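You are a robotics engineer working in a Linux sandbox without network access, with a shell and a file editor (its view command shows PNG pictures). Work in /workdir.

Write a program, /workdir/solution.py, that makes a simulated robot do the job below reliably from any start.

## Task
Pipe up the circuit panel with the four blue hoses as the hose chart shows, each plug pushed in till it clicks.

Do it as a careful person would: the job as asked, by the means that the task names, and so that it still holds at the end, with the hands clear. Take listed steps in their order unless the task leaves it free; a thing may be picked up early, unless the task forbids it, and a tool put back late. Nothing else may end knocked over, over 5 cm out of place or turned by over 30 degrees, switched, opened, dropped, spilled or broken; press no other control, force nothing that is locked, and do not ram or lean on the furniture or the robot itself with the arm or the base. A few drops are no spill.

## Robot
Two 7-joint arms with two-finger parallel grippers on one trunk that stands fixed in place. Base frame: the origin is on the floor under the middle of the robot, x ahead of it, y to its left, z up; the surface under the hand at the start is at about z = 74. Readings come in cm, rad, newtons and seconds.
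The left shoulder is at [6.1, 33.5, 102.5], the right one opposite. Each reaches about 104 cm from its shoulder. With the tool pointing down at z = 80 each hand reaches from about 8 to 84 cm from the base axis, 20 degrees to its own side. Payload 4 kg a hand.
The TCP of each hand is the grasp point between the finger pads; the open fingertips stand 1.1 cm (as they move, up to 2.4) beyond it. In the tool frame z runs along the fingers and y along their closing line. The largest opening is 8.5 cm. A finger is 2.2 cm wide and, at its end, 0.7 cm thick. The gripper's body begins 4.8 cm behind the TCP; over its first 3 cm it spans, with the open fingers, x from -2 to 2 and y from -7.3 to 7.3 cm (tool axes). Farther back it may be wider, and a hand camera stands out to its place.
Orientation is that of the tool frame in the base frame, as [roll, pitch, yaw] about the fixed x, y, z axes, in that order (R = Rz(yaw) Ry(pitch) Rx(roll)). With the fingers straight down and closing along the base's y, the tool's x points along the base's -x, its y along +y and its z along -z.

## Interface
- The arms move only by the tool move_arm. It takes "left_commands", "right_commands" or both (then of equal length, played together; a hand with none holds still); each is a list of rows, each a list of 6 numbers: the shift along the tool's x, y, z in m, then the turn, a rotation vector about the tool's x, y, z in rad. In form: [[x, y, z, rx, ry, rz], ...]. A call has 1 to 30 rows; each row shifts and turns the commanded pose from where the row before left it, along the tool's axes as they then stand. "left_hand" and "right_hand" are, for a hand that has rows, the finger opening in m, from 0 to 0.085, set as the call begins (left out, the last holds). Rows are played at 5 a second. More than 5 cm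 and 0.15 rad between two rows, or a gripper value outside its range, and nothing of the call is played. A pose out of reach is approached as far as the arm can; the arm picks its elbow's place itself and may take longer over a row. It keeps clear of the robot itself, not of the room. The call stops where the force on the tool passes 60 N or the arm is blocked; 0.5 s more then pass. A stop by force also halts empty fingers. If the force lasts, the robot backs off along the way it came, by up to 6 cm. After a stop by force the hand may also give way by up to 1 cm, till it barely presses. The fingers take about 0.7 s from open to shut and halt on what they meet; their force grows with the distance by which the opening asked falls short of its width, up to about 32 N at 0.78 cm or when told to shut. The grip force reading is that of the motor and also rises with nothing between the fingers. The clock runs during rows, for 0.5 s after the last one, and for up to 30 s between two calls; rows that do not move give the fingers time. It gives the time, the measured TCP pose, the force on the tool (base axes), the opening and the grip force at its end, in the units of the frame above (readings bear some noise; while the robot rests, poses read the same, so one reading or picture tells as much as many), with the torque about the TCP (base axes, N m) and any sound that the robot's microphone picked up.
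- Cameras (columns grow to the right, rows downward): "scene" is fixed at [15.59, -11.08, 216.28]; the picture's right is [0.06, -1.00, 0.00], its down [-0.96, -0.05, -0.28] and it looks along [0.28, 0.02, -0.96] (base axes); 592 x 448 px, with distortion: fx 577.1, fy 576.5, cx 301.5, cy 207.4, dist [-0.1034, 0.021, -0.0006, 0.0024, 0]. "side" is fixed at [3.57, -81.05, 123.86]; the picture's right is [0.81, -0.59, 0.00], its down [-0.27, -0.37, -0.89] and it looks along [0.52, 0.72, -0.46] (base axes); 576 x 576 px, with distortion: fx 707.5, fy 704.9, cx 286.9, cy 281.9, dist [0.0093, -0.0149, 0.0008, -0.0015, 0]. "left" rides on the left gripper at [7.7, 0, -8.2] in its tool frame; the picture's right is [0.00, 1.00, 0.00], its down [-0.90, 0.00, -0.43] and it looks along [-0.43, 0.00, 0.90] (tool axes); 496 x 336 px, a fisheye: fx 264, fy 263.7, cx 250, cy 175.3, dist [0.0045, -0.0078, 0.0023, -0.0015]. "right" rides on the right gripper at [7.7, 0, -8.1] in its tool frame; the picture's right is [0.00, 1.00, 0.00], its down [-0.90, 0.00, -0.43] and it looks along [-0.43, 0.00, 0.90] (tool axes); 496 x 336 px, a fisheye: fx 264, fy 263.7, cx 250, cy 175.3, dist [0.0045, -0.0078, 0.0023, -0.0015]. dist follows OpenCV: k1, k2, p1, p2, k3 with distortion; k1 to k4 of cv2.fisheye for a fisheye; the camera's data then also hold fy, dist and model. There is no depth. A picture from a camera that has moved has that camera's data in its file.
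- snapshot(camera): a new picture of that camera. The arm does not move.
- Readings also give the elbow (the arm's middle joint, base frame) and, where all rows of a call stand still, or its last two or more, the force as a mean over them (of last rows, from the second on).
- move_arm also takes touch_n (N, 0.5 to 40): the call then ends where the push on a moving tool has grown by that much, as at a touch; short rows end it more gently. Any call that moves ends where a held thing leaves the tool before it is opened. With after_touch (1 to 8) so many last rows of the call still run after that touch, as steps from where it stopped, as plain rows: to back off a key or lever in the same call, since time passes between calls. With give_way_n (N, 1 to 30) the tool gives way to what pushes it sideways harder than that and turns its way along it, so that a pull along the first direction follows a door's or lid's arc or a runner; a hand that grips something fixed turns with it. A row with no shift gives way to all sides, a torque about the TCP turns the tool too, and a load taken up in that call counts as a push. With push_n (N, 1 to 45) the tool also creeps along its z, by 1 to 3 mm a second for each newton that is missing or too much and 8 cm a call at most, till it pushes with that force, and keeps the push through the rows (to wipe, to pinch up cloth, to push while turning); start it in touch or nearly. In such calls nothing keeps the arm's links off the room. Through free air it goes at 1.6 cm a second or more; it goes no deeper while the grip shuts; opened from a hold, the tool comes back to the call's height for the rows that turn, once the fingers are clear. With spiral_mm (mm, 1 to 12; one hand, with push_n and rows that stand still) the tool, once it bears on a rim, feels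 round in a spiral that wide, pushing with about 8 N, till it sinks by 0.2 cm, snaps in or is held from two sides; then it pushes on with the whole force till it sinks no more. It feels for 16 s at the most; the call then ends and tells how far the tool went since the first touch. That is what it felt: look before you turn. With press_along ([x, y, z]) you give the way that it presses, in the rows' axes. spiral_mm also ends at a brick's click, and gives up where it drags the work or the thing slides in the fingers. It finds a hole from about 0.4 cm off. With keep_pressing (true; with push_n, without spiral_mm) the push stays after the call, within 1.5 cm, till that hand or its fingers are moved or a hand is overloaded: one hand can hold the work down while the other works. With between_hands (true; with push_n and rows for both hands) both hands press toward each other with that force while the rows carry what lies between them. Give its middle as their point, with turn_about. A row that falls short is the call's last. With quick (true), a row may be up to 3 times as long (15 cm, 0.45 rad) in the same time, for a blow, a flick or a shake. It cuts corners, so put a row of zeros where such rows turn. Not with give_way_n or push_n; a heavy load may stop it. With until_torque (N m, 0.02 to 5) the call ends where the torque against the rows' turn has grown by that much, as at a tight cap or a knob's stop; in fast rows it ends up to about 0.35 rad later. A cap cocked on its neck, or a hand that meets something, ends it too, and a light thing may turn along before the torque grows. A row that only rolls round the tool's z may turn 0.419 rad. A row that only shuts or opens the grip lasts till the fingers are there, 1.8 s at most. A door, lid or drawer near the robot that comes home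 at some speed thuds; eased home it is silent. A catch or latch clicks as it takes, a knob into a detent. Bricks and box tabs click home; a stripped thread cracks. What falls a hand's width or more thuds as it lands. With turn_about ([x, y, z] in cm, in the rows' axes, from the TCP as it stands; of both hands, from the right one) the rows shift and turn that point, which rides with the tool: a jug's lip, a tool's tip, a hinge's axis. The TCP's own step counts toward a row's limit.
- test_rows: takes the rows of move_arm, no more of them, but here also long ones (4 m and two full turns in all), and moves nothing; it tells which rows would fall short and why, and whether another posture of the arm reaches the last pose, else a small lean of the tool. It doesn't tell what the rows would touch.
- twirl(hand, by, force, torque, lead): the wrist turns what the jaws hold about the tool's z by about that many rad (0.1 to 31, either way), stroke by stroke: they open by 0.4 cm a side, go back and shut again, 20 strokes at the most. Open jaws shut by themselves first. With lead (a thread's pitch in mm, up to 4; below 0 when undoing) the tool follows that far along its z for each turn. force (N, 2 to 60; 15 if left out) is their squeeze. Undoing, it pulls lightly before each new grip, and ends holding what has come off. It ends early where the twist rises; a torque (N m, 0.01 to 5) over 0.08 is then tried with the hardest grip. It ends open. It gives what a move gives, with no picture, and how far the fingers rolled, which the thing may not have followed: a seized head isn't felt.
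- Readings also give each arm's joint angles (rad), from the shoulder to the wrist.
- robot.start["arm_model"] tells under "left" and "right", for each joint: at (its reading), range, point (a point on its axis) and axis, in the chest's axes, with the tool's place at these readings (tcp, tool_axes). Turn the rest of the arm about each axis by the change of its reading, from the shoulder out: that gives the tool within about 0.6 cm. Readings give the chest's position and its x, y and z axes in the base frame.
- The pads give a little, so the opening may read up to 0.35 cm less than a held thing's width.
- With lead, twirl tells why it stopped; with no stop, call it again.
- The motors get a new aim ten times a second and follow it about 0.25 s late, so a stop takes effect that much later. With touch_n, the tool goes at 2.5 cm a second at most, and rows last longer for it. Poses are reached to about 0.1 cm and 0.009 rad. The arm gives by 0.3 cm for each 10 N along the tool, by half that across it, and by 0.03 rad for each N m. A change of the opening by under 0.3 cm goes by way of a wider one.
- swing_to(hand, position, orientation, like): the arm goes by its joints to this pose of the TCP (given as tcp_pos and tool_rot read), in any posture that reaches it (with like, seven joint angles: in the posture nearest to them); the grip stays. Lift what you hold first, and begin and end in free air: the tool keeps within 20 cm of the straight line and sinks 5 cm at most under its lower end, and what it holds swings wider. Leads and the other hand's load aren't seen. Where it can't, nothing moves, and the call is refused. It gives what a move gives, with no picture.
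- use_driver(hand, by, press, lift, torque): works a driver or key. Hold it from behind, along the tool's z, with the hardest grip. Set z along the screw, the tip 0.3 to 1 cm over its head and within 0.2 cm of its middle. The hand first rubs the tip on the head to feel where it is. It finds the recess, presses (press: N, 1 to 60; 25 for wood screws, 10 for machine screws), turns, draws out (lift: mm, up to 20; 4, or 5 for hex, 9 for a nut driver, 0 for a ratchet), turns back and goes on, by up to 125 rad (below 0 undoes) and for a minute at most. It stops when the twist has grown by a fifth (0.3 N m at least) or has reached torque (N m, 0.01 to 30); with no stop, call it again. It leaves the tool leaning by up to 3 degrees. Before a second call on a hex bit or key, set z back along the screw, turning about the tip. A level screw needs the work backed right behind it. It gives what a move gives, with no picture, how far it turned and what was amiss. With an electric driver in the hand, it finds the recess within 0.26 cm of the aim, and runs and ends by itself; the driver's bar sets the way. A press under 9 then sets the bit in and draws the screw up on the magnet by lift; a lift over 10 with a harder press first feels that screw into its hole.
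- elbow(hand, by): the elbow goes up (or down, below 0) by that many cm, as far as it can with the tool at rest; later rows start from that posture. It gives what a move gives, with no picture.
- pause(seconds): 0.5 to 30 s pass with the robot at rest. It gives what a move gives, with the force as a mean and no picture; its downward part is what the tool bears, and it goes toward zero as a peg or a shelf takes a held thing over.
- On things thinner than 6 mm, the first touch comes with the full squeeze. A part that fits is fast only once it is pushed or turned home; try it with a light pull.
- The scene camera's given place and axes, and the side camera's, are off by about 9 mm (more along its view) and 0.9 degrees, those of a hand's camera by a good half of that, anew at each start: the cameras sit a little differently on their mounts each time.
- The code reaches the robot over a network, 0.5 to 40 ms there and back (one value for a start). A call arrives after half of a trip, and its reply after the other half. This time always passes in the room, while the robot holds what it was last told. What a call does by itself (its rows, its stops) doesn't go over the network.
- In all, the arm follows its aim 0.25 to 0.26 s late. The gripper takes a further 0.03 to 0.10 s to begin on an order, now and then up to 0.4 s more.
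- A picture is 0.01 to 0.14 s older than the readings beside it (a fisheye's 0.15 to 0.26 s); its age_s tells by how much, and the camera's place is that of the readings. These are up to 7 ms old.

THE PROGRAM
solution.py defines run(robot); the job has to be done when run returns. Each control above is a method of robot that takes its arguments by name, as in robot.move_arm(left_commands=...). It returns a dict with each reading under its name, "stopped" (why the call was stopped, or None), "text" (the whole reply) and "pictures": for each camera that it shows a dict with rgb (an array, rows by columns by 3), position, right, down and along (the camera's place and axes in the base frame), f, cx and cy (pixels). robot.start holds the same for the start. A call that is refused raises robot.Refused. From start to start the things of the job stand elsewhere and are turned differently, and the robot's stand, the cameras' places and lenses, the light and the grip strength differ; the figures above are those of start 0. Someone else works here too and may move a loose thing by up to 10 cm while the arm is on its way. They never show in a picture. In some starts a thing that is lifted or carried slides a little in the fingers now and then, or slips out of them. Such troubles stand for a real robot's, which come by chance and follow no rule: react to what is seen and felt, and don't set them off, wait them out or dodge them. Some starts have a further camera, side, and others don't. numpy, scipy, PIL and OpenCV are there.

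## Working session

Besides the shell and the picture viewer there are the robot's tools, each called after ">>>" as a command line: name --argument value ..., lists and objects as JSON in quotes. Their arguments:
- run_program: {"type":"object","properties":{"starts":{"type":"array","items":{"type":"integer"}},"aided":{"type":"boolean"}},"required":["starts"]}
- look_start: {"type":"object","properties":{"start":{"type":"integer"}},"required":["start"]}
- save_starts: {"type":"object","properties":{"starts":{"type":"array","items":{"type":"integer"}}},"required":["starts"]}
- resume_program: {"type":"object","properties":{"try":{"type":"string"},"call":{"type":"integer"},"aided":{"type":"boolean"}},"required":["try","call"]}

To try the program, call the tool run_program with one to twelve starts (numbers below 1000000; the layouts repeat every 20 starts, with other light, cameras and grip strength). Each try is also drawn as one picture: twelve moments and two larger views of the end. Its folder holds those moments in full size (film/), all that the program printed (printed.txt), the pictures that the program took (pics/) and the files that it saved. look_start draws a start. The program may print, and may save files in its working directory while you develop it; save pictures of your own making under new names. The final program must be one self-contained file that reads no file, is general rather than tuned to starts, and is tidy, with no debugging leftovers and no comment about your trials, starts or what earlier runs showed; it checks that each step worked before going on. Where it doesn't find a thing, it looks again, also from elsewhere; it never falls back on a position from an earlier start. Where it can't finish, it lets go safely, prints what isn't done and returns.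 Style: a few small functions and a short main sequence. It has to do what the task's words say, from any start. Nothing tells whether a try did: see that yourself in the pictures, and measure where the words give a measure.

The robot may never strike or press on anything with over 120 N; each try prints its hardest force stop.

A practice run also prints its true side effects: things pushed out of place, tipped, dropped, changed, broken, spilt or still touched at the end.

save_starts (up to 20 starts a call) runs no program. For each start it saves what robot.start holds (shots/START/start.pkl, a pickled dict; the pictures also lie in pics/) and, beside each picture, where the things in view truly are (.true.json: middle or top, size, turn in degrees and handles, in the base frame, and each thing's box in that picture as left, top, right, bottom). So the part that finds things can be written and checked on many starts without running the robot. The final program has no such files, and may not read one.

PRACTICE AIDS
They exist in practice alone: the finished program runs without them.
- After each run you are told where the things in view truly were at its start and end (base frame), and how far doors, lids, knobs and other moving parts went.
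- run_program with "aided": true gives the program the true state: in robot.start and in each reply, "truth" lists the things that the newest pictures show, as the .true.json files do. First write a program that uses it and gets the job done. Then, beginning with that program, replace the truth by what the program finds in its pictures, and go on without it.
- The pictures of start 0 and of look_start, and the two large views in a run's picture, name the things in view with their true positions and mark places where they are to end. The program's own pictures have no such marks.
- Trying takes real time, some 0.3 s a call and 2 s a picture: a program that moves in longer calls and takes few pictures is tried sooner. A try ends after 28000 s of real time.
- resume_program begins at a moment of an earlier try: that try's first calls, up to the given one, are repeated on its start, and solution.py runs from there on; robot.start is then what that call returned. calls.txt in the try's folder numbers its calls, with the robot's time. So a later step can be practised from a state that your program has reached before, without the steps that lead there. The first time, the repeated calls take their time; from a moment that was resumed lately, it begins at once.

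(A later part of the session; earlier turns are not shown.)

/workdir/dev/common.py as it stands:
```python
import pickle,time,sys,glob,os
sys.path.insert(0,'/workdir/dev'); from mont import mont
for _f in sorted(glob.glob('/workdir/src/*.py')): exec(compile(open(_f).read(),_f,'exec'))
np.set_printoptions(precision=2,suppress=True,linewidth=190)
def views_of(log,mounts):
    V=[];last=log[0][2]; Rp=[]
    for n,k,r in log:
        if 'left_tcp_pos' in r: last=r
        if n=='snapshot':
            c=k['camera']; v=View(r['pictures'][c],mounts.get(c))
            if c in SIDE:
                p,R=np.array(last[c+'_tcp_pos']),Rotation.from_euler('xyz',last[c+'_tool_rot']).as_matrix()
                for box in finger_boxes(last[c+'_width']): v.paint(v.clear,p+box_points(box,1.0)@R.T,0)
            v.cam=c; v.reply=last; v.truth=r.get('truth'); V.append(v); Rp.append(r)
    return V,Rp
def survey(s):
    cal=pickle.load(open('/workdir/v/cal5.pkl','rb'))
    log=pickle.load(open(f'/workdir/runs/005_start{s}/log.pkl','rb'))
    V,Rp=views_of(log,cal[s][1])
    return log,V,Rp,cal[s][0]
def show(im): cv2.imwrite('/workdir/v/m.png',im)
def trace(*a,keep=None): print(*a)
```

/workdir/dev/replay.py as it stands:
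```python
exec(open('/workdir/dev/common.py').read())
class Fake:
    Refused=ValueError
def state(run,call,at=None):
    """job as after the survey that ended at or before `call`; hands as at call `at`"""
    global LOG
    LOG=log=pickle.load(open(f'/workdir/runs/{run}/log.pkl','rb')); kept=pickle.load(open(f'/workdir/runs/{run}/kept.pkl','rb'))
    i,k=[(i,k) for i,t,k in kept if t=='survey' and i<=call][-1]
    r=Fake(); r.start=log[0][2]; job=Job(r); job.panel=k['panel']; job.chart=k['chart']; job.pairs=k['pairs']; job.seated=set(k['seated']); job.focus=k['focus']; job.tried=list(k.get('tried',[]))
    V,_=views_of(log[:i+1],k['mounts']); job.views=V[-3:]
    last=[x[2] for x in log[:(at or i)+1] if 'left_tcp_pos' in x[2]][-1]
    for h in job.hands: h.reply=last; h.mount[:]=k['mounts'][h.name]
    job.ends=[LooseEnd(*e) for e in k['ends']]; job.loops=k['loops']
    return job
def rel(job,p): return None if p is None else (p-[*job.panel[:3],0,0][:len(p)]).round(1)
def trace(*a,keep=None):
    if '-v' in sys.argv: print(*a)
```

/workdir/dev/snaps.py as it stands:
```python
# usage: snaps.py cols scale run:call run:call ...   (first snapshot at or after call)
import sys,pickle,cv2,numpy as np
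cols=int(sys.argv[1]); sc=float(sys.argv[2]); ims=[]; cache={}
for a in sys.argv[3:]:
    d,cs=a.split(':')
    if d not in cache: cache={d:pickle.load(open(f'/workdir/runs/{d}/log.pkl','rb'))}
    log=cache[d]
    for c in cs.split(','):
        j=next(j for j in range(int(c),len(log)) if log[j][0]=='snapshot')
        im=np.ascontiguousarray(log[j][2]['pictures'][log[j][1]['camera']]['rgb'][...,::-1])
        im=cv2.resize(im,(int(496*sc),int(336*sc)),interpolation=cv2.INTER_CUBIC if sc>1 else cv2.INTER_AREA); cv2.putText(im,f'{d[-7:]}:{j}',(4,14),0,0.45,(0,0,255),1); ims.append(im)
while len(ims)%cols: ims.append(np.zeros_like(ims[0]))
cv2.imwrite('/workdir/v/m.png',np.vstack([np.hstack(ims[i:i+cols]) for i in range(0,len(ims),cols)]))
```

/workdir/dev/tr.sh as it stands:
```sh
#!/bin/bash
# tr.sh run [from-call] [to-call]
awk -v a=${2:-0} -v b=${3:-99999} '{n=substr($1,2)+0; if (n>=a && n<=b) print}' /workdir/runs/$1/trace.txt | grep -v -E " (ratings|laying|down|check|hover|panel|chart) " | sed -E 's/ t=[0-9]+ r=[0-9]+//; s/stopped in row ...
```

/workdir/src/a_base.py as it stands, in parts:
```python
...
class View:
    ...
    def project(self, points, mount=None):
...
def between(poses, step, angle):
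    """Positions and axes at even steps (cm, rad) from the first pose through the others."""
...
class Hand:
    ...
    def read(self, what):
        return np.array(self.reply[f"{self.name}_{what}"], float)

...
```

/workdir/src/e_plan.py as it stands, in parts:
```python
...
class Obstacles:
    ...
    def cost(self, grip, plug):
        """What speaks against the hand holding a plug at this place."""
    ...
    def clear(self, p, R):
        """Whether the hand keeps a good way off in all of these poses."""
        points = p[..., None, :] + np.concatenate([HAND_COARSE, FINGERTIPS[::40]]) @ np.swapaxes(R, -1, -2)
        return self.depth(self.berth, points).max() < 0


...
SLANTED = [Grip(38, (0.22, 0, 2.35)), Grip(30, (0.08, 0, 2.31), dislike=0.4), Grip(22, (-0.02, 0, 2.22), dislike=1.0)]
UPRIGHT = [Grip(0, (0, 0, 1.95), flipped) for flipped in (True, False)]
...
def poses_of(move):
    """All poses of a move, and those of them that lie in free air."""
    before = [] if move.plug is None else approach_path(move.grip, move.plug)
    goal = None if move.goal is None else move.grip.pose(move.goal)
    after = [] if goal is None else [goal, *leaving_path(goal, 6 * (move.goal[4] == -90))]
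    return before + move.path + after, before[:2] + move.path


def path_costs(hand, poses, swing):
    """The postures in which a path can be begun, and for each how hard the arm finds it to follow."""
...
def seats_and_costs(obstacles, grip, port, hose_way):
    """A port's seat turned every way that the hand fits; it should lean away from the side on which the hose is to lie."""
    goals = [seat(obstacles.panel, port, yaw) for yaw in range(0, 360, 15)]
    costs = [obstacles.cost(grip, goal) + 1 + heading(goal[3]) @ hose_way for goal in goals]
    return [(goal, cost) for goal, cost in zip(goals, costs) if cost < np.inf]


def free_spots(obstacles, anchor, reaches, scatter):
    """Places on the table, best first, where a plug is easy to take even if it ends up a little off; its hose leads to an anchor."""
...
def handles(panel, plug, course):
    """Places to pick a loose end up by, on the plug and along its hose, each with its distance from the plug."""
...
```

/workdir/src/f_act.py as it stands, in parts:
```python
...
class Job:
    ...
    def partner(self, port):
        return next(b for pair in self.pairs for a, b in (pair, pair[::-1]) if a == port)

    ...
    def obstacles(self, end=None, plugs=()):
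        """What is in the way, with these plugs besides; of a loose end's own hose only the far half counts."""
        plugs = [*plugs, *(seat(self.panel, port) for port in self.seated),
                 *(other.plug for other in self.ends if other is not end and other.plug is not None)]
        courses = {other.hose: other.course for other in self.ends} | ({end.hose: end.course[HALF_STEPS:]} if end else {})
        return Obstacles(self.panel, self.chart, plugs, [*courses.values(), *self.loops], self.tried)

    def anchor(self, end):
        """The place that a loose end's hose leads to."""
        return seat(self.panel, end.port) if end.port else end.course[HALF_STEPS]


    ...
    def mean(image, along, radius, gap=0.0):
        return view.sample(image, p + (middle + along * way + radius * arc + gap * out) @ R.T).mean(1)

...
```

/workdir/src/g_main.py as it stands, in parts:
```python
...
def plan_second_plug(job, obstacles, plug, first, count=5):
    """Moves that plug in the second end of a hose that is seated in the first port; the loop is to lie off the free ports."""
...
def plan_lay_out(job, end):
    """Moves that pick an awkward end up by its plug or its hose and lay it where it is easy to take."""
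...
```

```bash
cd /workdir && grep -E "laying" runs/011_start28/trace.txt | cut -c1-200; python dev/snaps.py 3 1.0 011_start28:174,176,178,199,201,203
```

```text
#40 t=123 r=152 laying B [ -3.25 -35.83   0.65 264.     0.  ] 3.44 [(7.8, 285), (7.8, 300), (7.8, 285)]
#40 t=123 r=154 laying B [ -6.78 -32.17   0.65 256.     0.  ] 4.59 [(8.9, 300), (9.0, 315), (9.0, 300)]
#40 t=123 r=168 laying IN [ -6.79 -40.17   0.65 256.     0.  ] 1.4 [(5.9, 270), (5.9, 285), (6.0, 285)]
#40 t=123 r=169 laying IN [  0.96 -40.98   0.65 272.     0.  ] 1.64 [(5.7, 300), (5.8, 270), (5.9, 270)]
#109 t=330 r=471 laying FRONT [  3.49 -39.79   0.65 256.     0.  ] 2.38 [(6.6, 255), (6.7, 255), (6.9, 255)]
#109 t=330 r=471 laying FRONT [  0.5  -35.68   0.65 248.     0.  ] 2.44 [(6.3, 255), (6.4, 255), (6.5, 255)]
#109 t=330 r=479 laying OUT [ -6.07 -43.26   0.65 256.     0.  ] 1.84 [(6.6, 300), (6.7, 285), (6.9, 300)]
#109 t=330 r=479 laying OUT [  0.85 -43.98   0.65 272.     0.  ] 1.87 [(6.5, 300), (6.7, 300), (6.9, 285)]
#160 t=478 r=658 laying REAR [  3.5   33.36   0.65 104.     0.  ] 4.73 [(7.4, 255), (7.8, 195), (7.8, 195)]
#160 t=478 r=658 laying REAR [11.98 31.27  0.65 88.    0.  ] 6.17 [(7.8, 225), (7.8, 225), (7.9, 240)]
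#160 t=478 r=660 laying A [ -6.77  27.17   0.65 104.     0.  ] 3.79 [(8.2, 90), (8.3, 75)]
#160 t=478 r=660 laying A [12.27 25.17  0.65 64.    0.  ] 6.03 [(9.3, 90), (9.3, 90), (9.3, 90)]
#296 t=971 r=1248 laying AIR [  0.23  41.25   0.65 112.     0.  ] 1.63 [(5.4, 105), (5.5, 90), (5.5, 120)]
#296 t=971 r=1249 laying AIR [11.7  43.27  0.65 88.    0.  ] 1.67 [(2.8, 225), (3.1, 225), (3.3, 225)]
#296 t=971 r=1253 laying P [ 1.09 35.98  0.65 88.    0.  ] 4.29 [(8.0, 90), (8.3, 90), (8.3, 90)]
#296 t=971 r=1254 laying P [ 9.59 34.48  0.65 72.    0.  ] 4.42 [(6.4, 240), (6.5, 255), (6.6, 240)]
```

View /workdir/v/m.png

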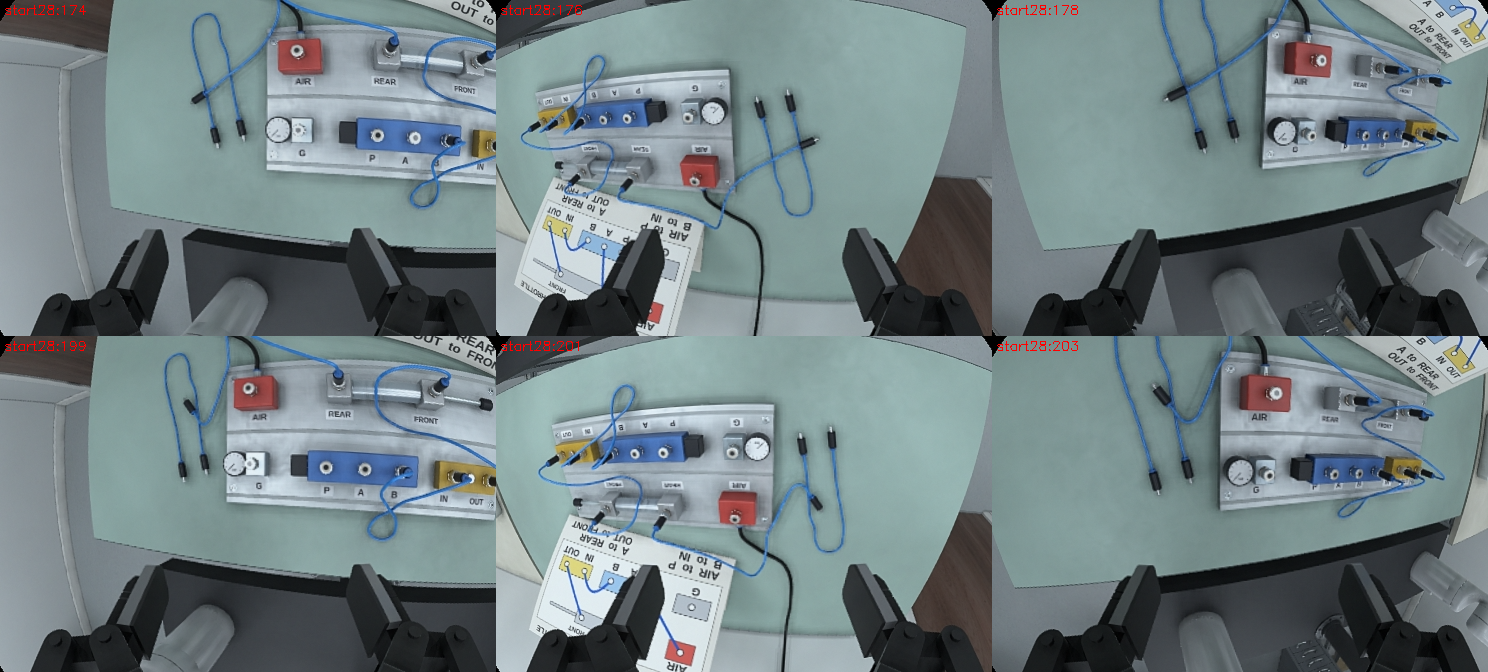

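```bash
cd /workdir && cat > dev/t41.py <<'EOF'
exec(open('/workdir/dev/replay.py').read())
run=sys.argv[1]
for call in map(int,sys.argv[2:]):
    job=state(run,call); print('---',call,job.panel,job.seated,'chart',job.chart)
    end=[e for e in job.ends if e.port][0]; ob=job.obstacles(end); anchor=job.anchor(end)
    print('plug',rel(job,end.plug),[round(float(ob.cost(g,end.plug)),1) for g in SLANTED+UPRIGHT])
    second=job.partner(end.port)
    for g in SLANTED: print('seats',g.slant,[(int(a[3]),round(float(c),1)) for a,c in seats_and_costs(ob,g,second,np.zeros(2))])
    spots=free_spots(ob,anchor,(22,26,29),2)
    for c,s in spots[:8]:
        m=plan_second_plug(job,ob,s,end.port,1)
        print('spot',round(float(c),1),rel(job,s),[round(float(ob.cost(g,s)),1) for g in SLANTED],[(x.hand.name,round(float(x.cost),1),int(x.goal[3])) for x in m])
    wp=job.obstacles(end,[end.plug])
    print('handles',[(round(d),[round(float((wp if d else ob).cost(g,h)),1) for g in UPRIGHT]) for h,d in handles(job.panel,end.plug,end.course)])
EOF
python dev/t41.py 011_start28 178 203 363
```

```text
--- 178 [37.11  8.25 74.07 -0.08] {'FRONT', 'IN', 'REAR', 'B', 'OUT'} chart [ 57.71   1.4  -11.2 ]
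plug [  5.7  33.    0.7 115.5   0. ] [inf, 9.0, 9.0, 8.0, 8.0]
seats 38 [(45, 2.4), (60, 1.9), (75, 1.0), (90, 1.0), (105, 1.0), (120, 1.0), (135, 1.0), (150, 2.0), (165, 2.8), (180, 5.8), (195, 6.8), (345, 3.3)]
seats 30 [(75, 1.5), (90, 1.5), (105, 1.5), (120, 1.5)]
seats 22 [(75, 2.2), (90, 2.2), (105, 2.2)]
spot 0.8 [-12.   15.5   0.7 112.    0. ] [0.0, 0.4, 1.0] [('left', 0.2, 75)]
spot 1.1 [-9.9 23.4  0.7 96.   0. ] [0.6, 0.9, 1.4] [('left', 2.1, 90)]
spot 1.7 [ -6.8  26.1   0.7 168.    0. ] [0.6, 0.6, 1.1] [('left', 0.8, 75)]
spot 1.7 [-12.   -8.9   0.7 248.    0. ] [0.9, 1.0, 1.0] [('left', 1.9, 90)]
spot 2.2 [ -9.9 -16.9   0.7 264.    0. ] [1.0, 0.9, 1.4] []
spot 2.2 [ 12.   32.3   0.7 128.    0. ] [0.0, 0.4, 1.0] [('left', 0.2, 75)]
spot 3.3 [-10.   18.6   0.7 184.    0. ] [inf, 0.7, 1.0] [('left', 7.5, 75)]
spot 3.6 [-10.9   1.8   0.7 224.    0. ] [inf, 1.0, 1.0] []
handles [(0, [8.0, 8.0]), (3, [inf, inf]), (5, [8.2, 8.2]), (6, [8.0, 8.0]), (8, [8.0, 8.0]), (9, [0.0, 0.0]), (11, [0.1, 0.1]), (12, [inf, inf]), (14, [1.2, 1.2]), (15, [1.2, 1.2]), (17, [1.2, 1.2]), (18, [2.8, 2.8]), (20, [inf, inf])]
--- 203 [37.11  8.25 74.07 -0.08] {'FRONT', 'IN', 'REAR', 'B', 'OUT'} chart [ 57.71   1.4  -11.2 ]
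plug [10.4 28.3  0.7 37.2  0. ] [inf, inf, 9.0, 7.2, 7.2]
seats 38 [(45, 2.4), (60, 1.9), (75, 1.0), (90, 1.0), (105, 1.0), (120, 1.0), (135, 1.3), (150, 2.2), (165, 6.0), (180, 5.9), (195, 6.8), (345, 3.3)]
seats 30 [(75, 1.5), (90, 1.5), (105, 1.5), (120, 1.5)]
seats 22 [(75, 2.2), (90, 2.2), (105, 2.2)]
spot 0.8 [-12.   15.5   0.7 112.    0. ] [0.0, 0.4, 1.0] [('left', 0.3, 75)]
spot 1.1 [-9.9 23.4  0.7 96.   0. ] [0.6, 0.9, 1.4] [('left', 2.1, 90)]
spot 1.7 [-12.   -8.9   0.7 248.    0. ] [0.8, 0.9, 1.0] [('left', 1.7, 90)]
spot 1.7 [ -6.8  26.1   0.7 168.    0. ] [0.6, 0.6, 1.1] [('left', 0.8, 75)]
spot 2.2 [ -9.9 -16.9   0.7 264.    0. ] [1.2, 0.9, 1.4] []
spot 2.7 [  8.3  29.1   0.7 136.    0. ] [0.8, 0.4, 1.0] [('left', 1.0, 75)]
spot 2.7 [ 12.   32.3   0.7 128.    0. ] [4.1, 0.4, 3.0] [('left', 1.1, 75)]
spot 3.3 [-10.   18.6   0.7 184.    0. ] [inf, 0.7, 1.0] [('left', 7.5, 75)]
handles [(0, [7.2, 7.2]), (3, [inf, inf]), (5, [8.3, 8.3]), (6, [0.0, 0.0]), (8, [inf, inf]), (9, [inf, inf]), (11, [inf, inf]), (12, [inf, inf]), (14, [1.2, 1.2]), (15, [1.2, 1.2]), (17, [2.7, 2.7]), (18, [1.6, 1.6]), (20, [1.6, 1.6])]
--- 363 [37.11  8.25 74.07 -0.08] {'AIR', 'FRONT', 'P', 'IN', 'REAR', 'B', 'OUT'} chart [ 57.71   1.4  -11.2 ]
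plug [ 8.8 30.6  0.7 60.9  0. ] [inf, inf, 1.0, 0.0, 0.0]
seats 38 [(165, 6.5), (180, 5.9), (195, 6.8), (345, 3.3)]
seats 30 []
seats 22 []
spot 0.7 [ 12.   32.3   0.7 128.    0. ] [0.2, 0.4, 1.0] []
spot 0.7 [  4.   31.4   0.7 144.    0. ] [0.0, 0.4, 1.0] []
spot 1.0 [-12.   15.5   0.7 112.    0. ] [1.3, 0.4, 1.0] []
spot 1.1 [-9.9 23.4  0.7 96.   0. ] [0.6, 0.9, 1.4] []
spot 1.3 [12.  32.3  0.7 48.   0. ] [inf, 1.0, 1.0] []
spot 1.3 [  8.3  29.1   0.7 136.    0. ] [0.1, 0.4, 1.0] []
spot 1.4 [ -3.5  28.4   0.7 160.    0. ] [0.6, 0.7, 1.0] []
spot 1.5 [-3.5 28.4  0.7 80.   0. ] [0.0, 0.4, 1.0] []
handles [(0, [0.0, 0.0]), (3, [inf, inf]), (5, [1.1, 0.3]), (6, [0.3, 0.3]), (8, [1.9, 1.9]), (9, [2.8, 2.8]), (11, [inf, inf]), (12, [inf, inf]), (14, [inf, inf]), (15, [inf, inf]), (17, [0.9, 0.9]), (18, [1.5, 1.5]), (20, [1.2, 1.2])]
```

```bash
cd /workdir && cat > dev/t42.py <<'EOF'
exec(open('/workdir/dev/replay.py').read())
run=sys.argv[1]
def best_moves_dbg(obstacles,moves,count=5,swing=True):
    if moves and moves[0].grip in UPRIGHT:
        print(len(moves),'moves')
        for m in sorted(moves,key=lambda m:m.cost)[:24]:
            poses,free=poses_of(m); c=obstacles.clear(*between(free,4,0.25))
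            pc=[round(float(x[1]),1) for x in path_costs(m.hand,poses,True)] if c else None
            if m.hand.name=='left': print(round(float(m.cost),1),m.hand.name,rel(job,m.plug),rel(job,m.goal),m.grip is UPRIGHT[0],c,pc and min(pc))
    return _bm(obstacles,moves,count,swing)
_bm=best_moves; best_moves=best_moves_dbg
for call in map(int,sys.argv[2:]):
    job=state(run,call); print('---',call)
    end=[e for e in job.ends if e.port][0]
    plan_lay_out(job,end)
EOF
python dev/t42.py 011_start28 178 203
```

```text
--- 178
120 moves
9.0 left [  5.7  33.    0.7 115.5   0. ] [-12.   15.5   0.7 112.    0. ] True True inf
9.5 left [  5.7  33.    0.7 115.5   0. ] [-12.   15.5   0.7 112.    0. ] False True inf
10.5 left [  5.7  33.    0.7 115.5   0. ] [ -6.8  26.1   0.7 168.    0. ] True True inf
10.5 left [  5.7  33.    0.7 115.5   0. ] [ -6.8  26.1   0.7 168.    0. ] False True inf
11.4 left [  5.7  33.    0.7 115.5   0. ] [-9.9 23.4  0.7 96.   0. ] True True inf
11.4 left [  5.7  33.    0.7 115.5   0. ] [-9.9 23.4  0.7 96.   0. ] False True inf
inf left [  7.8  28.9   0.8 121.7   0. ] [ -7.9  13.3   0.7 112.    0. ] True True inf
inf left [  7.8  28.9   0.8 121.7   0. ] [ -4.   22.5   0.7 168.    0. ] True True 1.0
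inf left [  7.8  28.9   0.8 121.7   0. ] [-6.5 20.2  0.7 96.   0. ] True True inf
inf left [  7.8  28.9   0.8 121.7   0. ] [ -7.9  13.3   0.7 112.    0. ] False True inf
inf left [  7.8  28.9   0.8 121.7   0. ] [ -4.   22.5   0.7 168.    0. ] False True inf
inf left [  7.8  28.9   0.8 121.7   0. ] [-6.5 20.2  0.7 96.   0. ] False True inf
--- 203
96 moves
8.3 left [10.4 28.3  0.7 37.2  0. ] [-12.   15.5   0.7 112.    0. ] True True inf
8.8 left [10.4 28.3  0.7 37.2  0. ] [-12.   15.5   0.7 112.    0. ] False True inf
9.7 left [10.4 28.3  0.7 37.2  0. ] [ -6.8  26.1   0.7 168.    0. ] True True inf
9.7 left [10.4 28.3  0.7 37.2  0. ] [ -6.8  26.1   0.7 168.    0. ] False True inf
10.6 left [10.4 28.3  0.7 37.2  0. ] [-9.9 23.4  0.7 96.   0. ] True True inf
10.6 left [10.4 28.3  0.7 37.2  0. ] [-9.9 23.4  0.7 96.   0. ] False True inf
inf left [ 6.9 25.5  0.6 68.1  0. ] [ -7.9  13.3   0.7 112.    0. ] True True inf
inf left [ 6.9 25.5  0.6 68.1  0. ] [ -4.   22.5   0.7 168.    0. ] True True 1.0
inf left [ 6.9 25.5  0.6 68.1  0. ] [-6.5 20.2  0.7 96.   0. ] True True inf
inf left [ 6.9 25.5  0.6 68.1  0. ] [ -7.9  13.3   0.7 112.    0. ] False True inf
inf left [ 6.9 25.5  0.6 68.1  0. ] [ -4.   22.5   0.7 168.    0. ] False True inf
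inf left [ 6.9 25.5  0.6 68.1  0. ] [-6.5 20.2  0.7 96.   0. ] False True inf
```

```bash
cd /workdir && W=200 dev/tr.sh 011_start27 30 200; echo; W=200 dev/tr.sh 011_start29 100 340 | grep -v width
```

```text
#31 survey right 0 [-10,-34,215,0]0 [-3,-27,192,0]1 [-13,-30,216,0]0 [-2,-32,190,0]1 [3,26,214,27]4
#33 lift 1.71 [-10.03 -34.06 0.65 215.46 0. ] 38
#38 width 1.29 3.8
#39 width 1.29 33.9
#42 lay IN [ 12.17 -38.17 0.65 296. 0. ] 2.18 135.0 top 135 [ 0.29 0.21 0.09 0.93 0.31 1.78 -0.89]
#46 held 0.17 2.92 0.8 1.2
#49 pushed [ 0.04 0.14 -0.3 ] ['heard: snap'] 4.3
#58 survey right 1 [9,-38,-5,0]IN [-2,-32,192,0]1 [-2,-27,123,-54]2 [3,26,218,23]3
#60 lay out right 1.88 [ 8.99 -38.49 0.65 -5.1 0. ] [ 4.41 -38.6 0.65 280. 0. ] True
#65 width 1.29 2.2
#66 width 1.29 34.6
#70 > move_arm ['heard: thud']
#77 survey right 1 [9,-41,-3,0]IN [-3,-27,192,0]1 [-2,-32,191,0]1 [3,27,162,-5]3
#79 lay out right 1.84 [ 8.72 -40.9 0.65 -2.83 0. ] [ 0.8 -38.98 0.65 272. 0. ] True
#84 width 1.23 0.0
#85 width 1.19 27.4
#96 survey right 1 [2,-39,339,-1]IN [-3,-27,192,0]1 [-1,-32,327,-55]2 [3,28,169,0]3
#98 lay out right 2.01 [ 2.02 -39.43 0.93 339.38 -1.01] [ 7.93 -37.73 0.65 288. 0. ] True
#103 width 1.18 0.5
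#104 width 1.18 26.9
#106 > move_arm the force on the tool changed by as much as was asked
#115 survey right 1 [12,-42,304,0]IN [-2,-32,192,0]1 [-3,-27,193,0]1 [3,27,218,23]3
#117 second right 1.9 300.0 38 [-0.7 0.67 -1.26 1.64 0.93 1.35 1.44]
#122 width 1.2 0.3
#123 width 1.2 29.5
#126 held -0.02 5.48 0.92 1.2
#126 TROUBLE the plug has turned too far
#127 put back [ 12.17 -38.17 0.65 296. 0. ]
#138 survey right 1 [-2,-32,192,0]0 [-3,-27,193,0]0 [13,-39,298,-31]IN
#140 lay out right 2.14 [ 12.59 -38.6 1.42 297.64 -30.54] [ 8.85 -40.58 0.65 288. 0. ] True
#145 width 1.21 0.1
#146 width 1.21 27.6
#148 > move_arm the force on the tool changed by as much as was asked
#157 survey right 1 [8,-41,-6,0]IN [-2,-32,191,0]1 [-3,-27,193,0]1
#159 lay out right 3.44 [ 8.36 -40.62 0.65 -6.31 0. ] [ 11.29 -36.37 0.65 296. 0. ] True
#164 width 1.24 0.0
#165 width 1.22 30.0
#167 > move_arm the force on the tool changed by as much as was asked
#176 survey right 1 [-2,-32,192,0]0 [10,-38,10,0]IN [-3,-27,191,0]0 [3,25,233,27]3
#178 second right 4.38 150.0 30 [-0.31 0.25 -0.28 1.81 0.02 0.83 -2.93]
#183 width 1.21 2.3
#184 width 1.21 33.8
#187 held 0.05 -0.78 0.77 1.21
#190 pushed [-0.08 0.11 -0.07] ['heard: snap'] 4.0
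#199 survey right 2 [-2,-32,192,0]0 [-3,-27,192,0]0 [3,26,216,25]2

#101 held 0.11 0.93 0.82 1.26
#104 pushed [ 0.03 0.06 -0.71] ['heard: snap'] 5.0
#113 survey right 3 [-2,-36,225,0]FRONT
#116 second left 1.22 195.0 38 [ 0.68 0.95 -0.69 0.71 0.3 1.51 -1.9 ]
#125 held -0.01 14.92 0.88 1.18
#125 TROUBLE the plug has turned too far
#126 put back [ 8.02 -37.61 0.65 264. 0. ]
#128 > move_arm the force on the tool changed by as much as was asked
#138 survey right 3 [8,-38,265,0]FRONT
#140 second right 2.61 270.0 38 [-0.03 0.55 -0.67 1.47 0.54 1.43 0.75]
#149 held 0.02 -1.77 0.74 1.29
#152 pushed [ 0.16 -0.11 -0.26] ['heard: snap'] 4.9
#162 survey left 4 [-5,39,161,0]0 [-4,42,164,0]0 [-6,28,191,0]2 [-7,33,196,0]2
#164 lift 1.69 [ -6.49 28.46 0.65 191.49 0. ] 38
#173 lay REAR [ -0.59 31.98 0.65 112. 0. ] 5.9 255.0 top 255 [ 0.65 0. 0.56 1.17 0.4 1.88 -1.26]
#177 held 0.03 -0.25 0.87 1.2
#180 pushed [ 0.03 -0.14 -0.09] ['heard: snap'] 3.5
#189 survey left 5 [-4,37,148,0]0 [3,33,121,0]REAR [-4,42,159,0]0
#191 lay out left 4.9 [ 5.67 28.14 0.59 120.96 0. ] [-0.98 24.02 0.65 80. 0. ] False
#207 survey left 5 [-1,29,66,-20]REAR [-4,37,148,0]1 [-4,42,160,0]1
#209 lay out left 5.41 [-2.45 25.2 1.67 69.39 0. ] [-1.17 24.34 0.65 80. 0. ] False
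#225 survey left 5 [-1,29,72,-19]REAR [-4,37,148,0]1 [-4,42,159,0]1
#227 lay out left 8.07 [-2.12 23.27 1.65 85.11 0. ] [-0.98 24.02 0.65 80. 0. ] False
#243 survey left 5 [0,30,79,-18]REAR [-4,37,148,0]1 [-4,42,160,0]1
#245 lay out left 8.47 [-1.28 26. 1.52 79.47 0. ] [-1.17 24.34 0.65 80. 0. ] False
#261 survey left 5 [-1,29,79,-20]REAR [-4,37,148,0]1 [-4,42,159,0]1
#263 lay out left 11.51 [ -1.29 20.59 4.65 110.79 0. ] [-0.98 24.02 0.65 80. 0. ] False
#268 TROUBLE the fingers missed
#277 survey left 5 [-1,29,79,-20]REAR [-4,37,148,0]1 [-4,42,159,0]1
#279 lay out left 12.46 [-1.74 21.98 2.33 99.15 0. ] [-0.98 24.02 0.65 80. 0. ] False
#295 survey left 5 [-5,37,148,0]0 [-1,31,74,-20]REAR [-4,42,159,0]0
#297 lay out left 13.28 [-2.16 26.45 1.69 70.48 0. ] [-1.17 24.34 0.65 80. 0. ] False
#313 survey left 5 [-1,29,80,-23]REAR [-4,37,148,0]1 [-4,42,159,0]1
#315 lay out left 2.01 [ -0.78 28.88 0.93 79.79 -22.59] [ -3.48 28.35 0.65 160. 0. ] True
#332 survey left 5 [-4,37,148,0]0 [-4,42,159,0]0 [-3,28,134,0]REAR
#334 second left 2.08 90.0 30 [-0.57 0.35 -0.69 1.76 0.4 1.34 0.56]
```

```bash
cd /workdir && W=200 dev/tr.sh 011_start31 30 300 | grep -v width; python dev/snaps.py 3 1.0 011_start31:56,58,88,90,186,188
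```

```text
#31 survey right 0 [-2,-32,199,0]0 [-4,-28,200,0]0 [-7,-42,187,0]2 [-6,-47,187,0]2
#33 lift 1.52 [ -2.42 -32.41 0.65 199.35 0. ] 38
#42 lay IN [ 5.47 -43.53 0.65 280. 0. ] 2.36 105.0 top 105 [ 0.73 0.09 0.94 1.11 0.27 1.79 -1.02]
#46 held -0.11 0.43 0.9 1.27
#49 pushed [-0.08 0.08 -1.02] ['heard: snap'] 5.1
#58 survey right 1 [-7,-42,188,0]0 [-6,-47,188,0]0 [5,-46,295,-4]IN
#60 lay out right 4.57 [ 1.66 -38.71 0.55 -65.39 0. ] [ 9.3 -31.87 0.65 296. 0. ] False
#76 survey right 1 [-7,-42,187,0]0 [-6,-47,188,0]0 ?[30,-26]IN
#83 survey right 1 [-7,-42,188,0]0 [-6,-47,188,0]0 [-10,26,172,0]2 ?[8,-27]IN
#90 survey right 1 [-7,-42,187,0]0 [-6,-47,188,0]0 [-10,26,173,0]2 ?[8,-27]IN
#92 lay out right 5.4 [ 8.79 -27.13 3.26 165.65 0. ] [ -5.08 -33.73 0.65 256. 0. ] False
#97 TROUBLE the fingers missed
#106 survey right 1 [-7,-42,188,0]0 [-6,-47,188,0]0 ?[8,-27]IN
#108 lay out right 7.33 [ 11.23 -26.98 1.81 -163.7 0. ] [ 9.3 -31.87 0.65 296. 0. ] False
#113 TROUBLE the fingers missed
#122 survey right 1 [-7,-42,188,0]0 [-6,-47,189,0]0 [-10,26,171,0]2 ?[8,-27]IN
#124 lay out right 5.01 [ 13.63 -26.88 2.36 -162.9 0. ] [ 3.74 -33.68 0.65 280. 0. ] False
#129 TROUBLE the fingers missed
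#138 survey right 1 [-7,-42,188,0]0 [-6,-47,188,0]0 [-10,24,225,29]2 ?[8,-27]IN
#140 lay out right 6.2 [ 15.78 -26.34 3. -165.91 0. ] [ 3.74 -33.68 0.65 280. 0. ] False
#145 TROUBLE the fingers missed
#154 survey right 1 [-7,-42,188,0]0 [-6,-47,188,0]0 [-10,26,173,0]2 ?[8,-27]IN
#156 lay out right 7.36 [ 10.46 -27.5 2.34 170.86 0. ] [ 9.3 -31.87 0.65 296. 0. ] False
#161 TROUBLE the fingers missed
#170 survey right 1 [-7,-42,188,0]0 [-6,-47,188,0]0 [-10,25,228,30]2 ?[8,-27]IN
#172 lay out right 8.96 [ 14.45 -26.39 0.55 17.4 0. ] [ 8.49 -30.23 0.65 296. 0. ] False
#188 survey right 1 [-7,-42,188,0]0 [12,-36,205,0]IN [-6,-47,188,0]0
#190 lay out right 2.03 [ 11.51 -35.51 0.65 204.59 0. ] [ 11.49 -36.37 0.65 296. 0. ] True
#207 survey right 1 [-7,-42,187,0]0 [-6,-47,188,0]0 [12,-36,230,0]IN
#209 lay out right 2.65 [ 12.45 -36.49 0.65 229.89 0. ] [ 8.13 -37.73 0.65 288. 0. ] True
#226 survey right 1 [-7,-42,188,0]0 [-6,-47,188,0]0 [9,-38,210,0]IN
#228 lay out right 5.72 [ 13.13 -33.68 2.31 -39.56 0. ] [ 11.83 -30.41 0.65 304. 0. ] False
#235 > move_arm the force on the tool changed by as much as was asked
#244 survey right 1 [-7,-42,188,0]0 [-6,-47,188,0]0 [8,-34,212,0]IN
#246 lay out right 2.26 [ 7.81 -34.13 0.65 212.03 0. ] [ 4.61 -38.6 0.65 280. 0. ] True
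#263 survey right 1 [-7,-42,188,0]0 [-6,-47,188,0]0 [7,-39,63,0]IN
#265 lay out right 6.35 [ 3.11 -43.41 1.11 10.47 0. ] [ -4.99 -33.38 0.65 256. 0. ] False
#281 survey right 1 [-6,-47,188,0]0 [-7,-42,186,0]0 [-6,-39,223,0]IN
#283 lift 1.94 [ -6.27 -47.06 0.65 188.04 0. ] 38
#292 lay FRONT [ 7.83 -40.45 0.65 264. 0. ] 2.6 120.0 top 120 [ 0.22 0. 0.26 1.17 0.33 1.75 -0.91]
#296 held -0.07 -1.11 0.73 1.27
#299 pushed [-0.14 -0.12 -0.83] ['heard: snap'] 15.0
```

View /workdir/v/m.png

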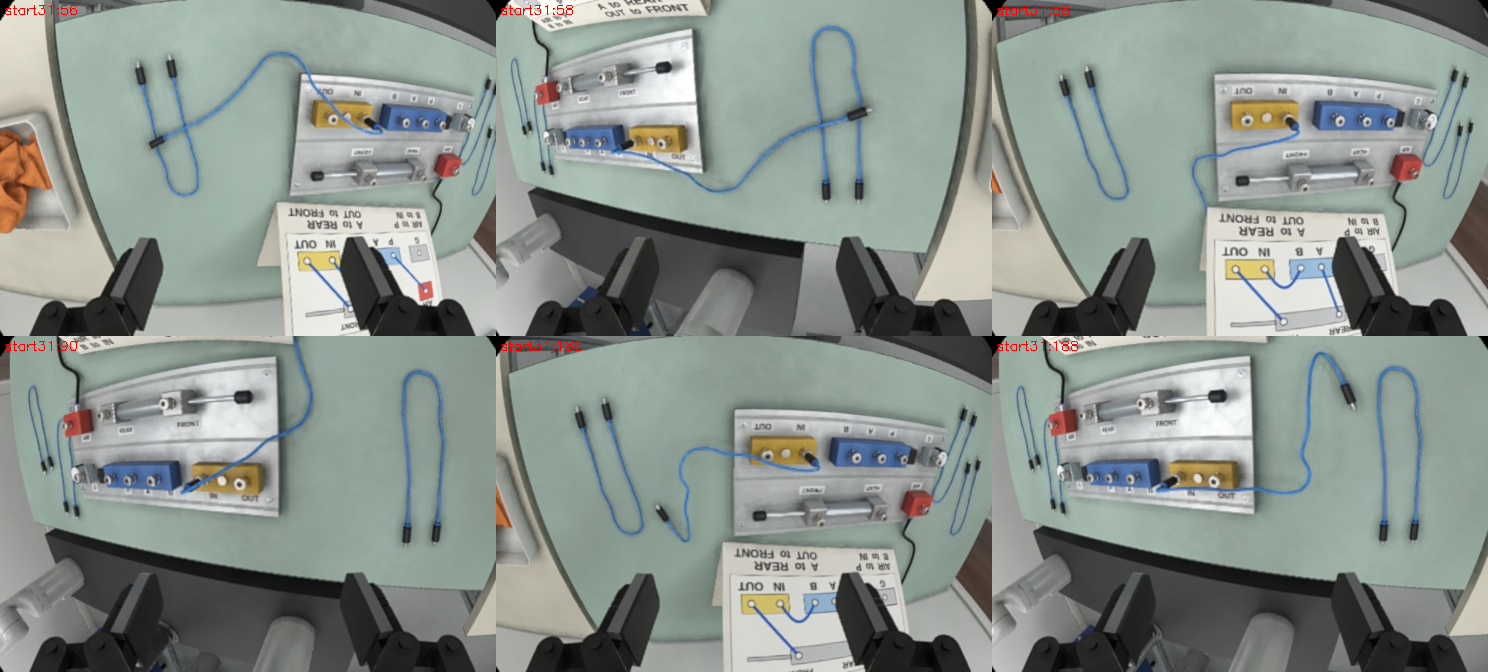

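```bash
cd /workdir && grep laying runs/011_start31/trace.txt | head -4 | cut -c1-160; cat > dev/t43.py <<'EOF'
exec(open('/workdir/dev/replay.py').read())
def draw(job,extra=()):
    ims=[]
    for v in job.views:
        im=cv2.resize(v.rgb[...,::-1].copy(),None,fx=1.3,fy=1.3)
        for e in job.ends:
            cv2.polylines(im,[np.rint(v.project(e.course)*1.3).astype(np.int32)],False,(0,0,255) if e.port is None else (0,255,255),1)
            if e.plug is not None: cv2.circle(im,tuple(np.rint(v.project(e.plug[:3])*1.3).astype(int)),4,(0,255,0),1)
        for l in job.loops: cv2.polylines(im,[np.rint(v.project(l)*1.3).astype(np.int32)],False,(255,0,255),1)
        for p in extra: cv2.circle(im,tuple(np.rint(v.project(p[:3])*1.3).astype(int)),5,(255,255,255),2)
        ims.append(im)
    return np.hstack(ims)
if __name__=='__main__':
    rows=[]
    for a in sys.argv[1:]:
        run,call=a.split(':'); job=state(run,int(call)); rows.append(draw(job))
        for e in job.ends: print(a,e.port or e.hose,rel(job,e.plug),(e.course[::10]-job.panel[:3]).round(0).astype(int).tolist())
    show(np.vstack(rows))
EOF
python dev/t43.py 011_start31:31 011_start31:58
```

```text
#40 t=98 r=126 laying B [  9.61 -34.48   0.65 288.     0.  ] 2.55 [(3.2, 120), (3.3, 120), (3.7, 120)]
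#40 t=98 r=128 laying B [  1.12 -35.98   0.65 272.     0.  ] 3.25 [(7.1, 270), (7.2, 270), (7.3, 285)]
#40 t=98 r=133 laying IN [  5.47 -43.53   0.65 280.     0.  ] 1.9 [(2.4, 105), (2.4, 105), (2.8, 105)]
#40 t=98 r=133 laying IN [ 12.37 -38.17   0.65 296.     0.  ] 3.24 [(3.5, 120), (4.2, 105), (4.2, 135)]
011_start31:31 0 [ -2.4 -32.4   0.7 199.3   0. ] [[-1, -32, 1], [6, -31, 0], [14, -30, 0], [19, -26, 0], [12, -25, 0], [5, -26, 0], [-2, -27, 1]]
011_start31:31 0 [ -4.  -27.9   0.7 200.    0. ] [[-2, -27, 1], [5, -26, 0], [12, -25, 0], [19, -26, 0], [14, -30, 0], [6, -31, 0], [-1, -32, 1]]
011_start31:31 2 [ -6.9 -42.3   0.7 187.4   0. ] [[-5, -42, 1], [2, -41, 0], [9, -40, 0], [16, -42, 0], [10, -45, 0], [3, -46, 0], [-5, -47, 1]]
011_start31:31 2 [ -6.2 -47.1   0.7 187.1   0. ] [[-5, -47, 1], [3, -46, 0], [10, -45, 0], [16, -42, 0], [9, -40, 0], [2, -41, 0], [-5, -42, 1]]
011_start31:58 0 [ -6.9 -42.4   0.7 188.5   0. ] [[-5, -42, 1], [2, -41, 0], [9, -40, 0], [16, -42, 0], [10, -45, 0], [3, -46, 0], [-5, -47, 1]]
011_start31:58 0 [ -6.3 -47.1   0.7 188.    0. ] [[-5, -47, 1], [3, -46, 0], [10, -45, 0], [16, -42, 0], [9, -40, 0], [2, -41, 0], [-5, -42, 1]]
011_start31:58 IN [  4.5 -45.7   1.  294.7  -3.6] [[4, -44, 1], [1, -37, 0], [-4, -32, 0], [-9, -27, 0], [-6, -23, 4], [-1, -19, 8], [0, -13, 9]]
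```

View /workdir/v/m.png

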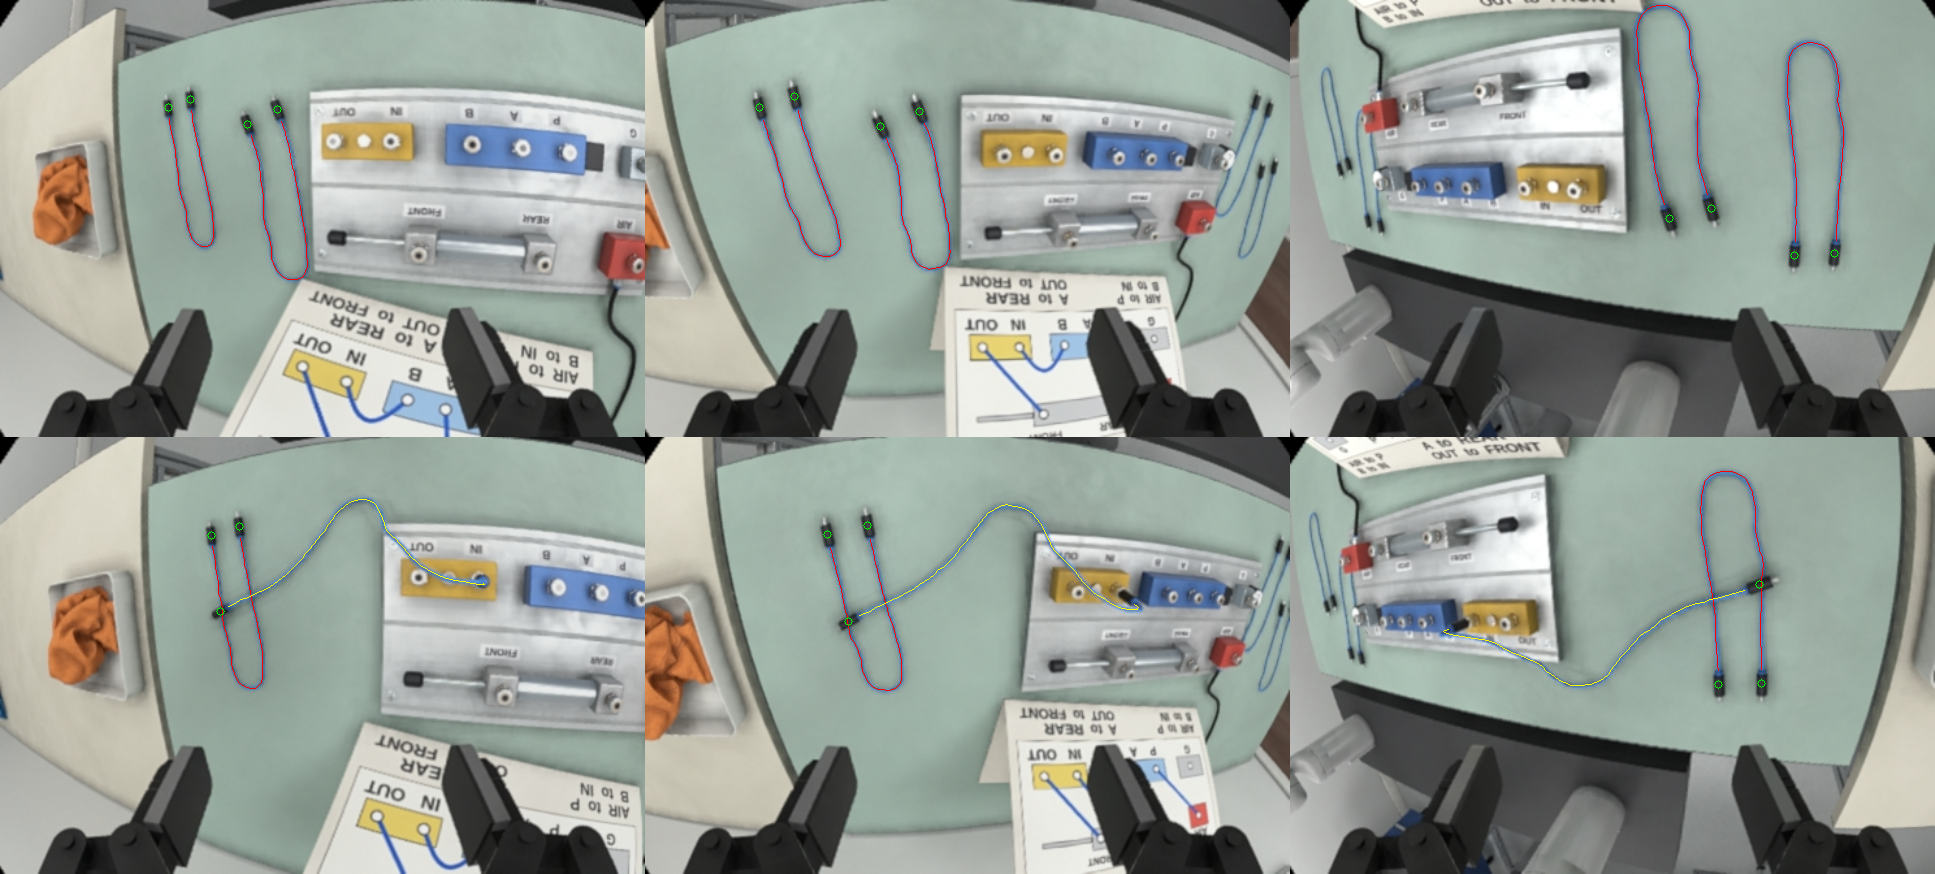

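```bash
cd /workdir && cat > dev/t44.py <<'EOF'
import re,glob,sys,numpy as np
def nums(s): return [float(x) for x in re.findall(r'-?\d+\.?\d*',s)]
rows=[]
for d in sorted(sum([glob.glob('/workdir/runs/'+g) for g in sys.argv[1:]],[])):
    if d.endswith('011_start59'): continue
    L=open(d+'/trace.txt').read().splitlines()
    for i,l in enumerate(L):
        m=re.search(r' lay (\w+) \[(.*?)\] ([\d.]+) ([\d.]+) top (\d+)',l)
        if not m: continue
        port=m[1]; spot=nums(m[2]); goal=float(m[4]); top=float(m[5])
        rest=L[i+1:]; j=next((j for j,x in enumerate(rest) if ' survey ' in x),None)
        if j is None or any('TROUBLE' in x for x in rest[:j]): continue
        e=re.search(r'\[([-\d, ]+)\]'+port+r'\b',rest[j])
        nxt=next((x.split()[3:5] for x in rest[j+1:] if re.search(' (second|lay out|TROUBLE|survey) ',x)),[''])
        if not e or len(nums(e[1]))<4: print(d[-10:],port,'not seen'); continue
        p=nums(e[1]); off=np.array(p[:2])+0.5*np.sign(p[:2])-spot[:2]; h=np.radians(spot[3]); w=lambda a:(a+180)%360-180
        rows.append((d[-7:],port,spot[0],spot[1],off@[np.cos(h),np.sin(h)],off@[-np.sin(h),np.cos(h)],w(p[2]-spot[3]),w(goal-spot[3]),w(top-spot[3]),p[3],nxt[0]))
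a=np.array([r[2:10] for r in rows])
if 1:
  for r in sorted(rows,key=lambda r:r[8]): print(r[0][5:],r[1],*[round(x) for x in r[2:10]],r[10][:3],end=' | ')
print(); print(len(rows),'mean',a[:,2:5].mean(0).round(1),'sd',a[:,2:5].std(0).round(1))
EOF
python dev/t44.py '010*' '011*'
```

```text
54 IN 12 -38 -1 -3 -18 -176 -176 0 sec | 22 IN 5 -44 1 -6 -13 -175 -175 0 sec | 31 IN 5 -44 3 0 15 -175 -175 -4 lay | 23 IN 1 -44 3 2 10 -167 -167 0 lay | 24 IN 12 -38 0 -1 -5 -161 -161 0 sec | 25 IN 12 -38 1 0 -12 -161 -161 0 sec | 26 IN 12 -38 2 1 -25 -161 -161 0 sec | 35 IN 12 -38 1 2 10 -161 -161 0 sec | 38 IN 12 -38 1 -3 4 -161 -161 0 sec | 27 IN 12 -38 -1 -3 59 -161 -161 0 lay | 37 IN 12 -38 2 3 13 -161 -161 0 sec | 52 IN 14 -34 5 -1 -16 -154 -154 0 lay | 54 FRONT 12 -41 0 -1 -24 -152 -152 0 sec | 31 FRONT 8 -40 1 5 1 -144 -144 0 sec | 52 OUT 8 -43 0 -5 -12 -138 -138 0 sec | 22 FRONT 12 -41 -1 1 -6 -137 -137 0 sec | 23 FRONT 12 -41 -1 -1 -18 -137 -137 0 sec | 24 FRONT 12 -41 4 3 29 -137 -137 0 sec | 25 FRONT 12 -41 2 -1 -12 -137 -137 0 sec | 26 FRONT 12 -41 0 2 -13 -137 -137 0 sec | 35 FRONT 12 -41 1 1 -20 -137 -137 0 sec | 37 FRONT 12 -41 -1 0 -18 -137 -137 0 sec | 27 FRONT 3 -40 1 0 -11 -136 -136 0 sec | 29 FRONT 0 -36 2 -2 -23 -113 -113 0 sec | 38 OUT 8 -43 0 -2 -9 -18 -78 -18 lay | 30 IN 10 -42 -1 3 6 -3 -63 0 sec | 33 B 10 -34 -5 -2 -13 -3 -63 0 sec | 39 IN -3 -44 -2 -3 12 21 -39 0 sec | 39 FRONT 12 -41 -14 1 49 -32 -32 0 lay | 28 IN 1 -41 0 -3 9 28 -32 0 lay | 30 FRONT 4 -40 -2 -2 2 -16 -16 0 sec | 33 FRONT 4 -40 -2 -2 -1 -16 -16 0 sec | 29 IN -7 -40 1 -2 0 -1 -1 0 sec | 28 FRONT 0 -36 -1 -1 12 7 7 0 sec | 37 REAR -1 32 -1 4 36 8 8 0 sec | 23 AIR 4 42 -4 0 26 16 16 0 lay | 54 AIR 4 42 -6 -2 -53 16 16 0 sec | 38 A -7 27 -1 6 -3 -29 31 0 sec | 25 AIR 4 42 -5 0 26 -14 46 2 lay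 | 22 AIR 12 43 1 -1 -51 2 62 0 sec | 52 AIR 12 43 2 2 -17 32 92 0 sec | 27 AIR 12 43 1 -2 18 122 122 0 sec | 35 AIR 4 43 2 0 5 136 136 0 sec | 37 AIR 4 43 0 -5 -16 136 136 0 sec | 22 REAR 12 34 2 4 19 137 137 0 sec | 23 REAR 12 34 1 -7 -28 137 137 0 sec | 24 REAR 12 34 2 0 16 137 137 0 sec | 24 AIR 12 43 1 3 28 137 137 0 sec | 25 REAR 12 34 1 3 19 137 137 0 sec | 26 REAR 12 34 2 0 -11 137 137 0 sec | 35 REAR 12 34 1 -5 -9 137 137 0 sec | 27 REAR 12 34 1 -5 -11 137 137 0 sec | 28 AIR 12 43 3 -2 4 137 137 0 sec | 30 REAR 12 34 1 1 26 137 137 0 sec | 31 REAR 12 34 -1 -8 -21 137 137 0 sec | 54 REAR 12 34 0 3 26 137 137 0 sec | 29 REAR -1 32 0 -4 9 143 143 0 lay | 33 REAR 8 34 2 -2 -14 144 144 0 lay | 28 REAR 4 33 -1 -3 11 151 151 0 TRO | 26 AIR 12 43 1 -1 18 152 152 0 sec | 38 AIR 12 43 1 -3 -7 152 152 0 sec | 39 REAR 12 34 0 -2 -4 152 152 0 sec | 39 AIR 12 43 1 2 26 152 152 0 sec | 29 AIR 12 43 1 1 22 152 152 0 sec | 30 AIR 12 43 -1 1 23 152 152 0 sec | 31 AIR 12 43 2 0 -3 152 152 0 sec | 33 AIR 12 43 0 -4 -2 152 152 0 sec | 52 REAR 12 34 2 2 14 152 152 0 sec | 
68 mean [ 0.2 -0.6  1.2] sd [ 2.6  2.8 20.5]
```

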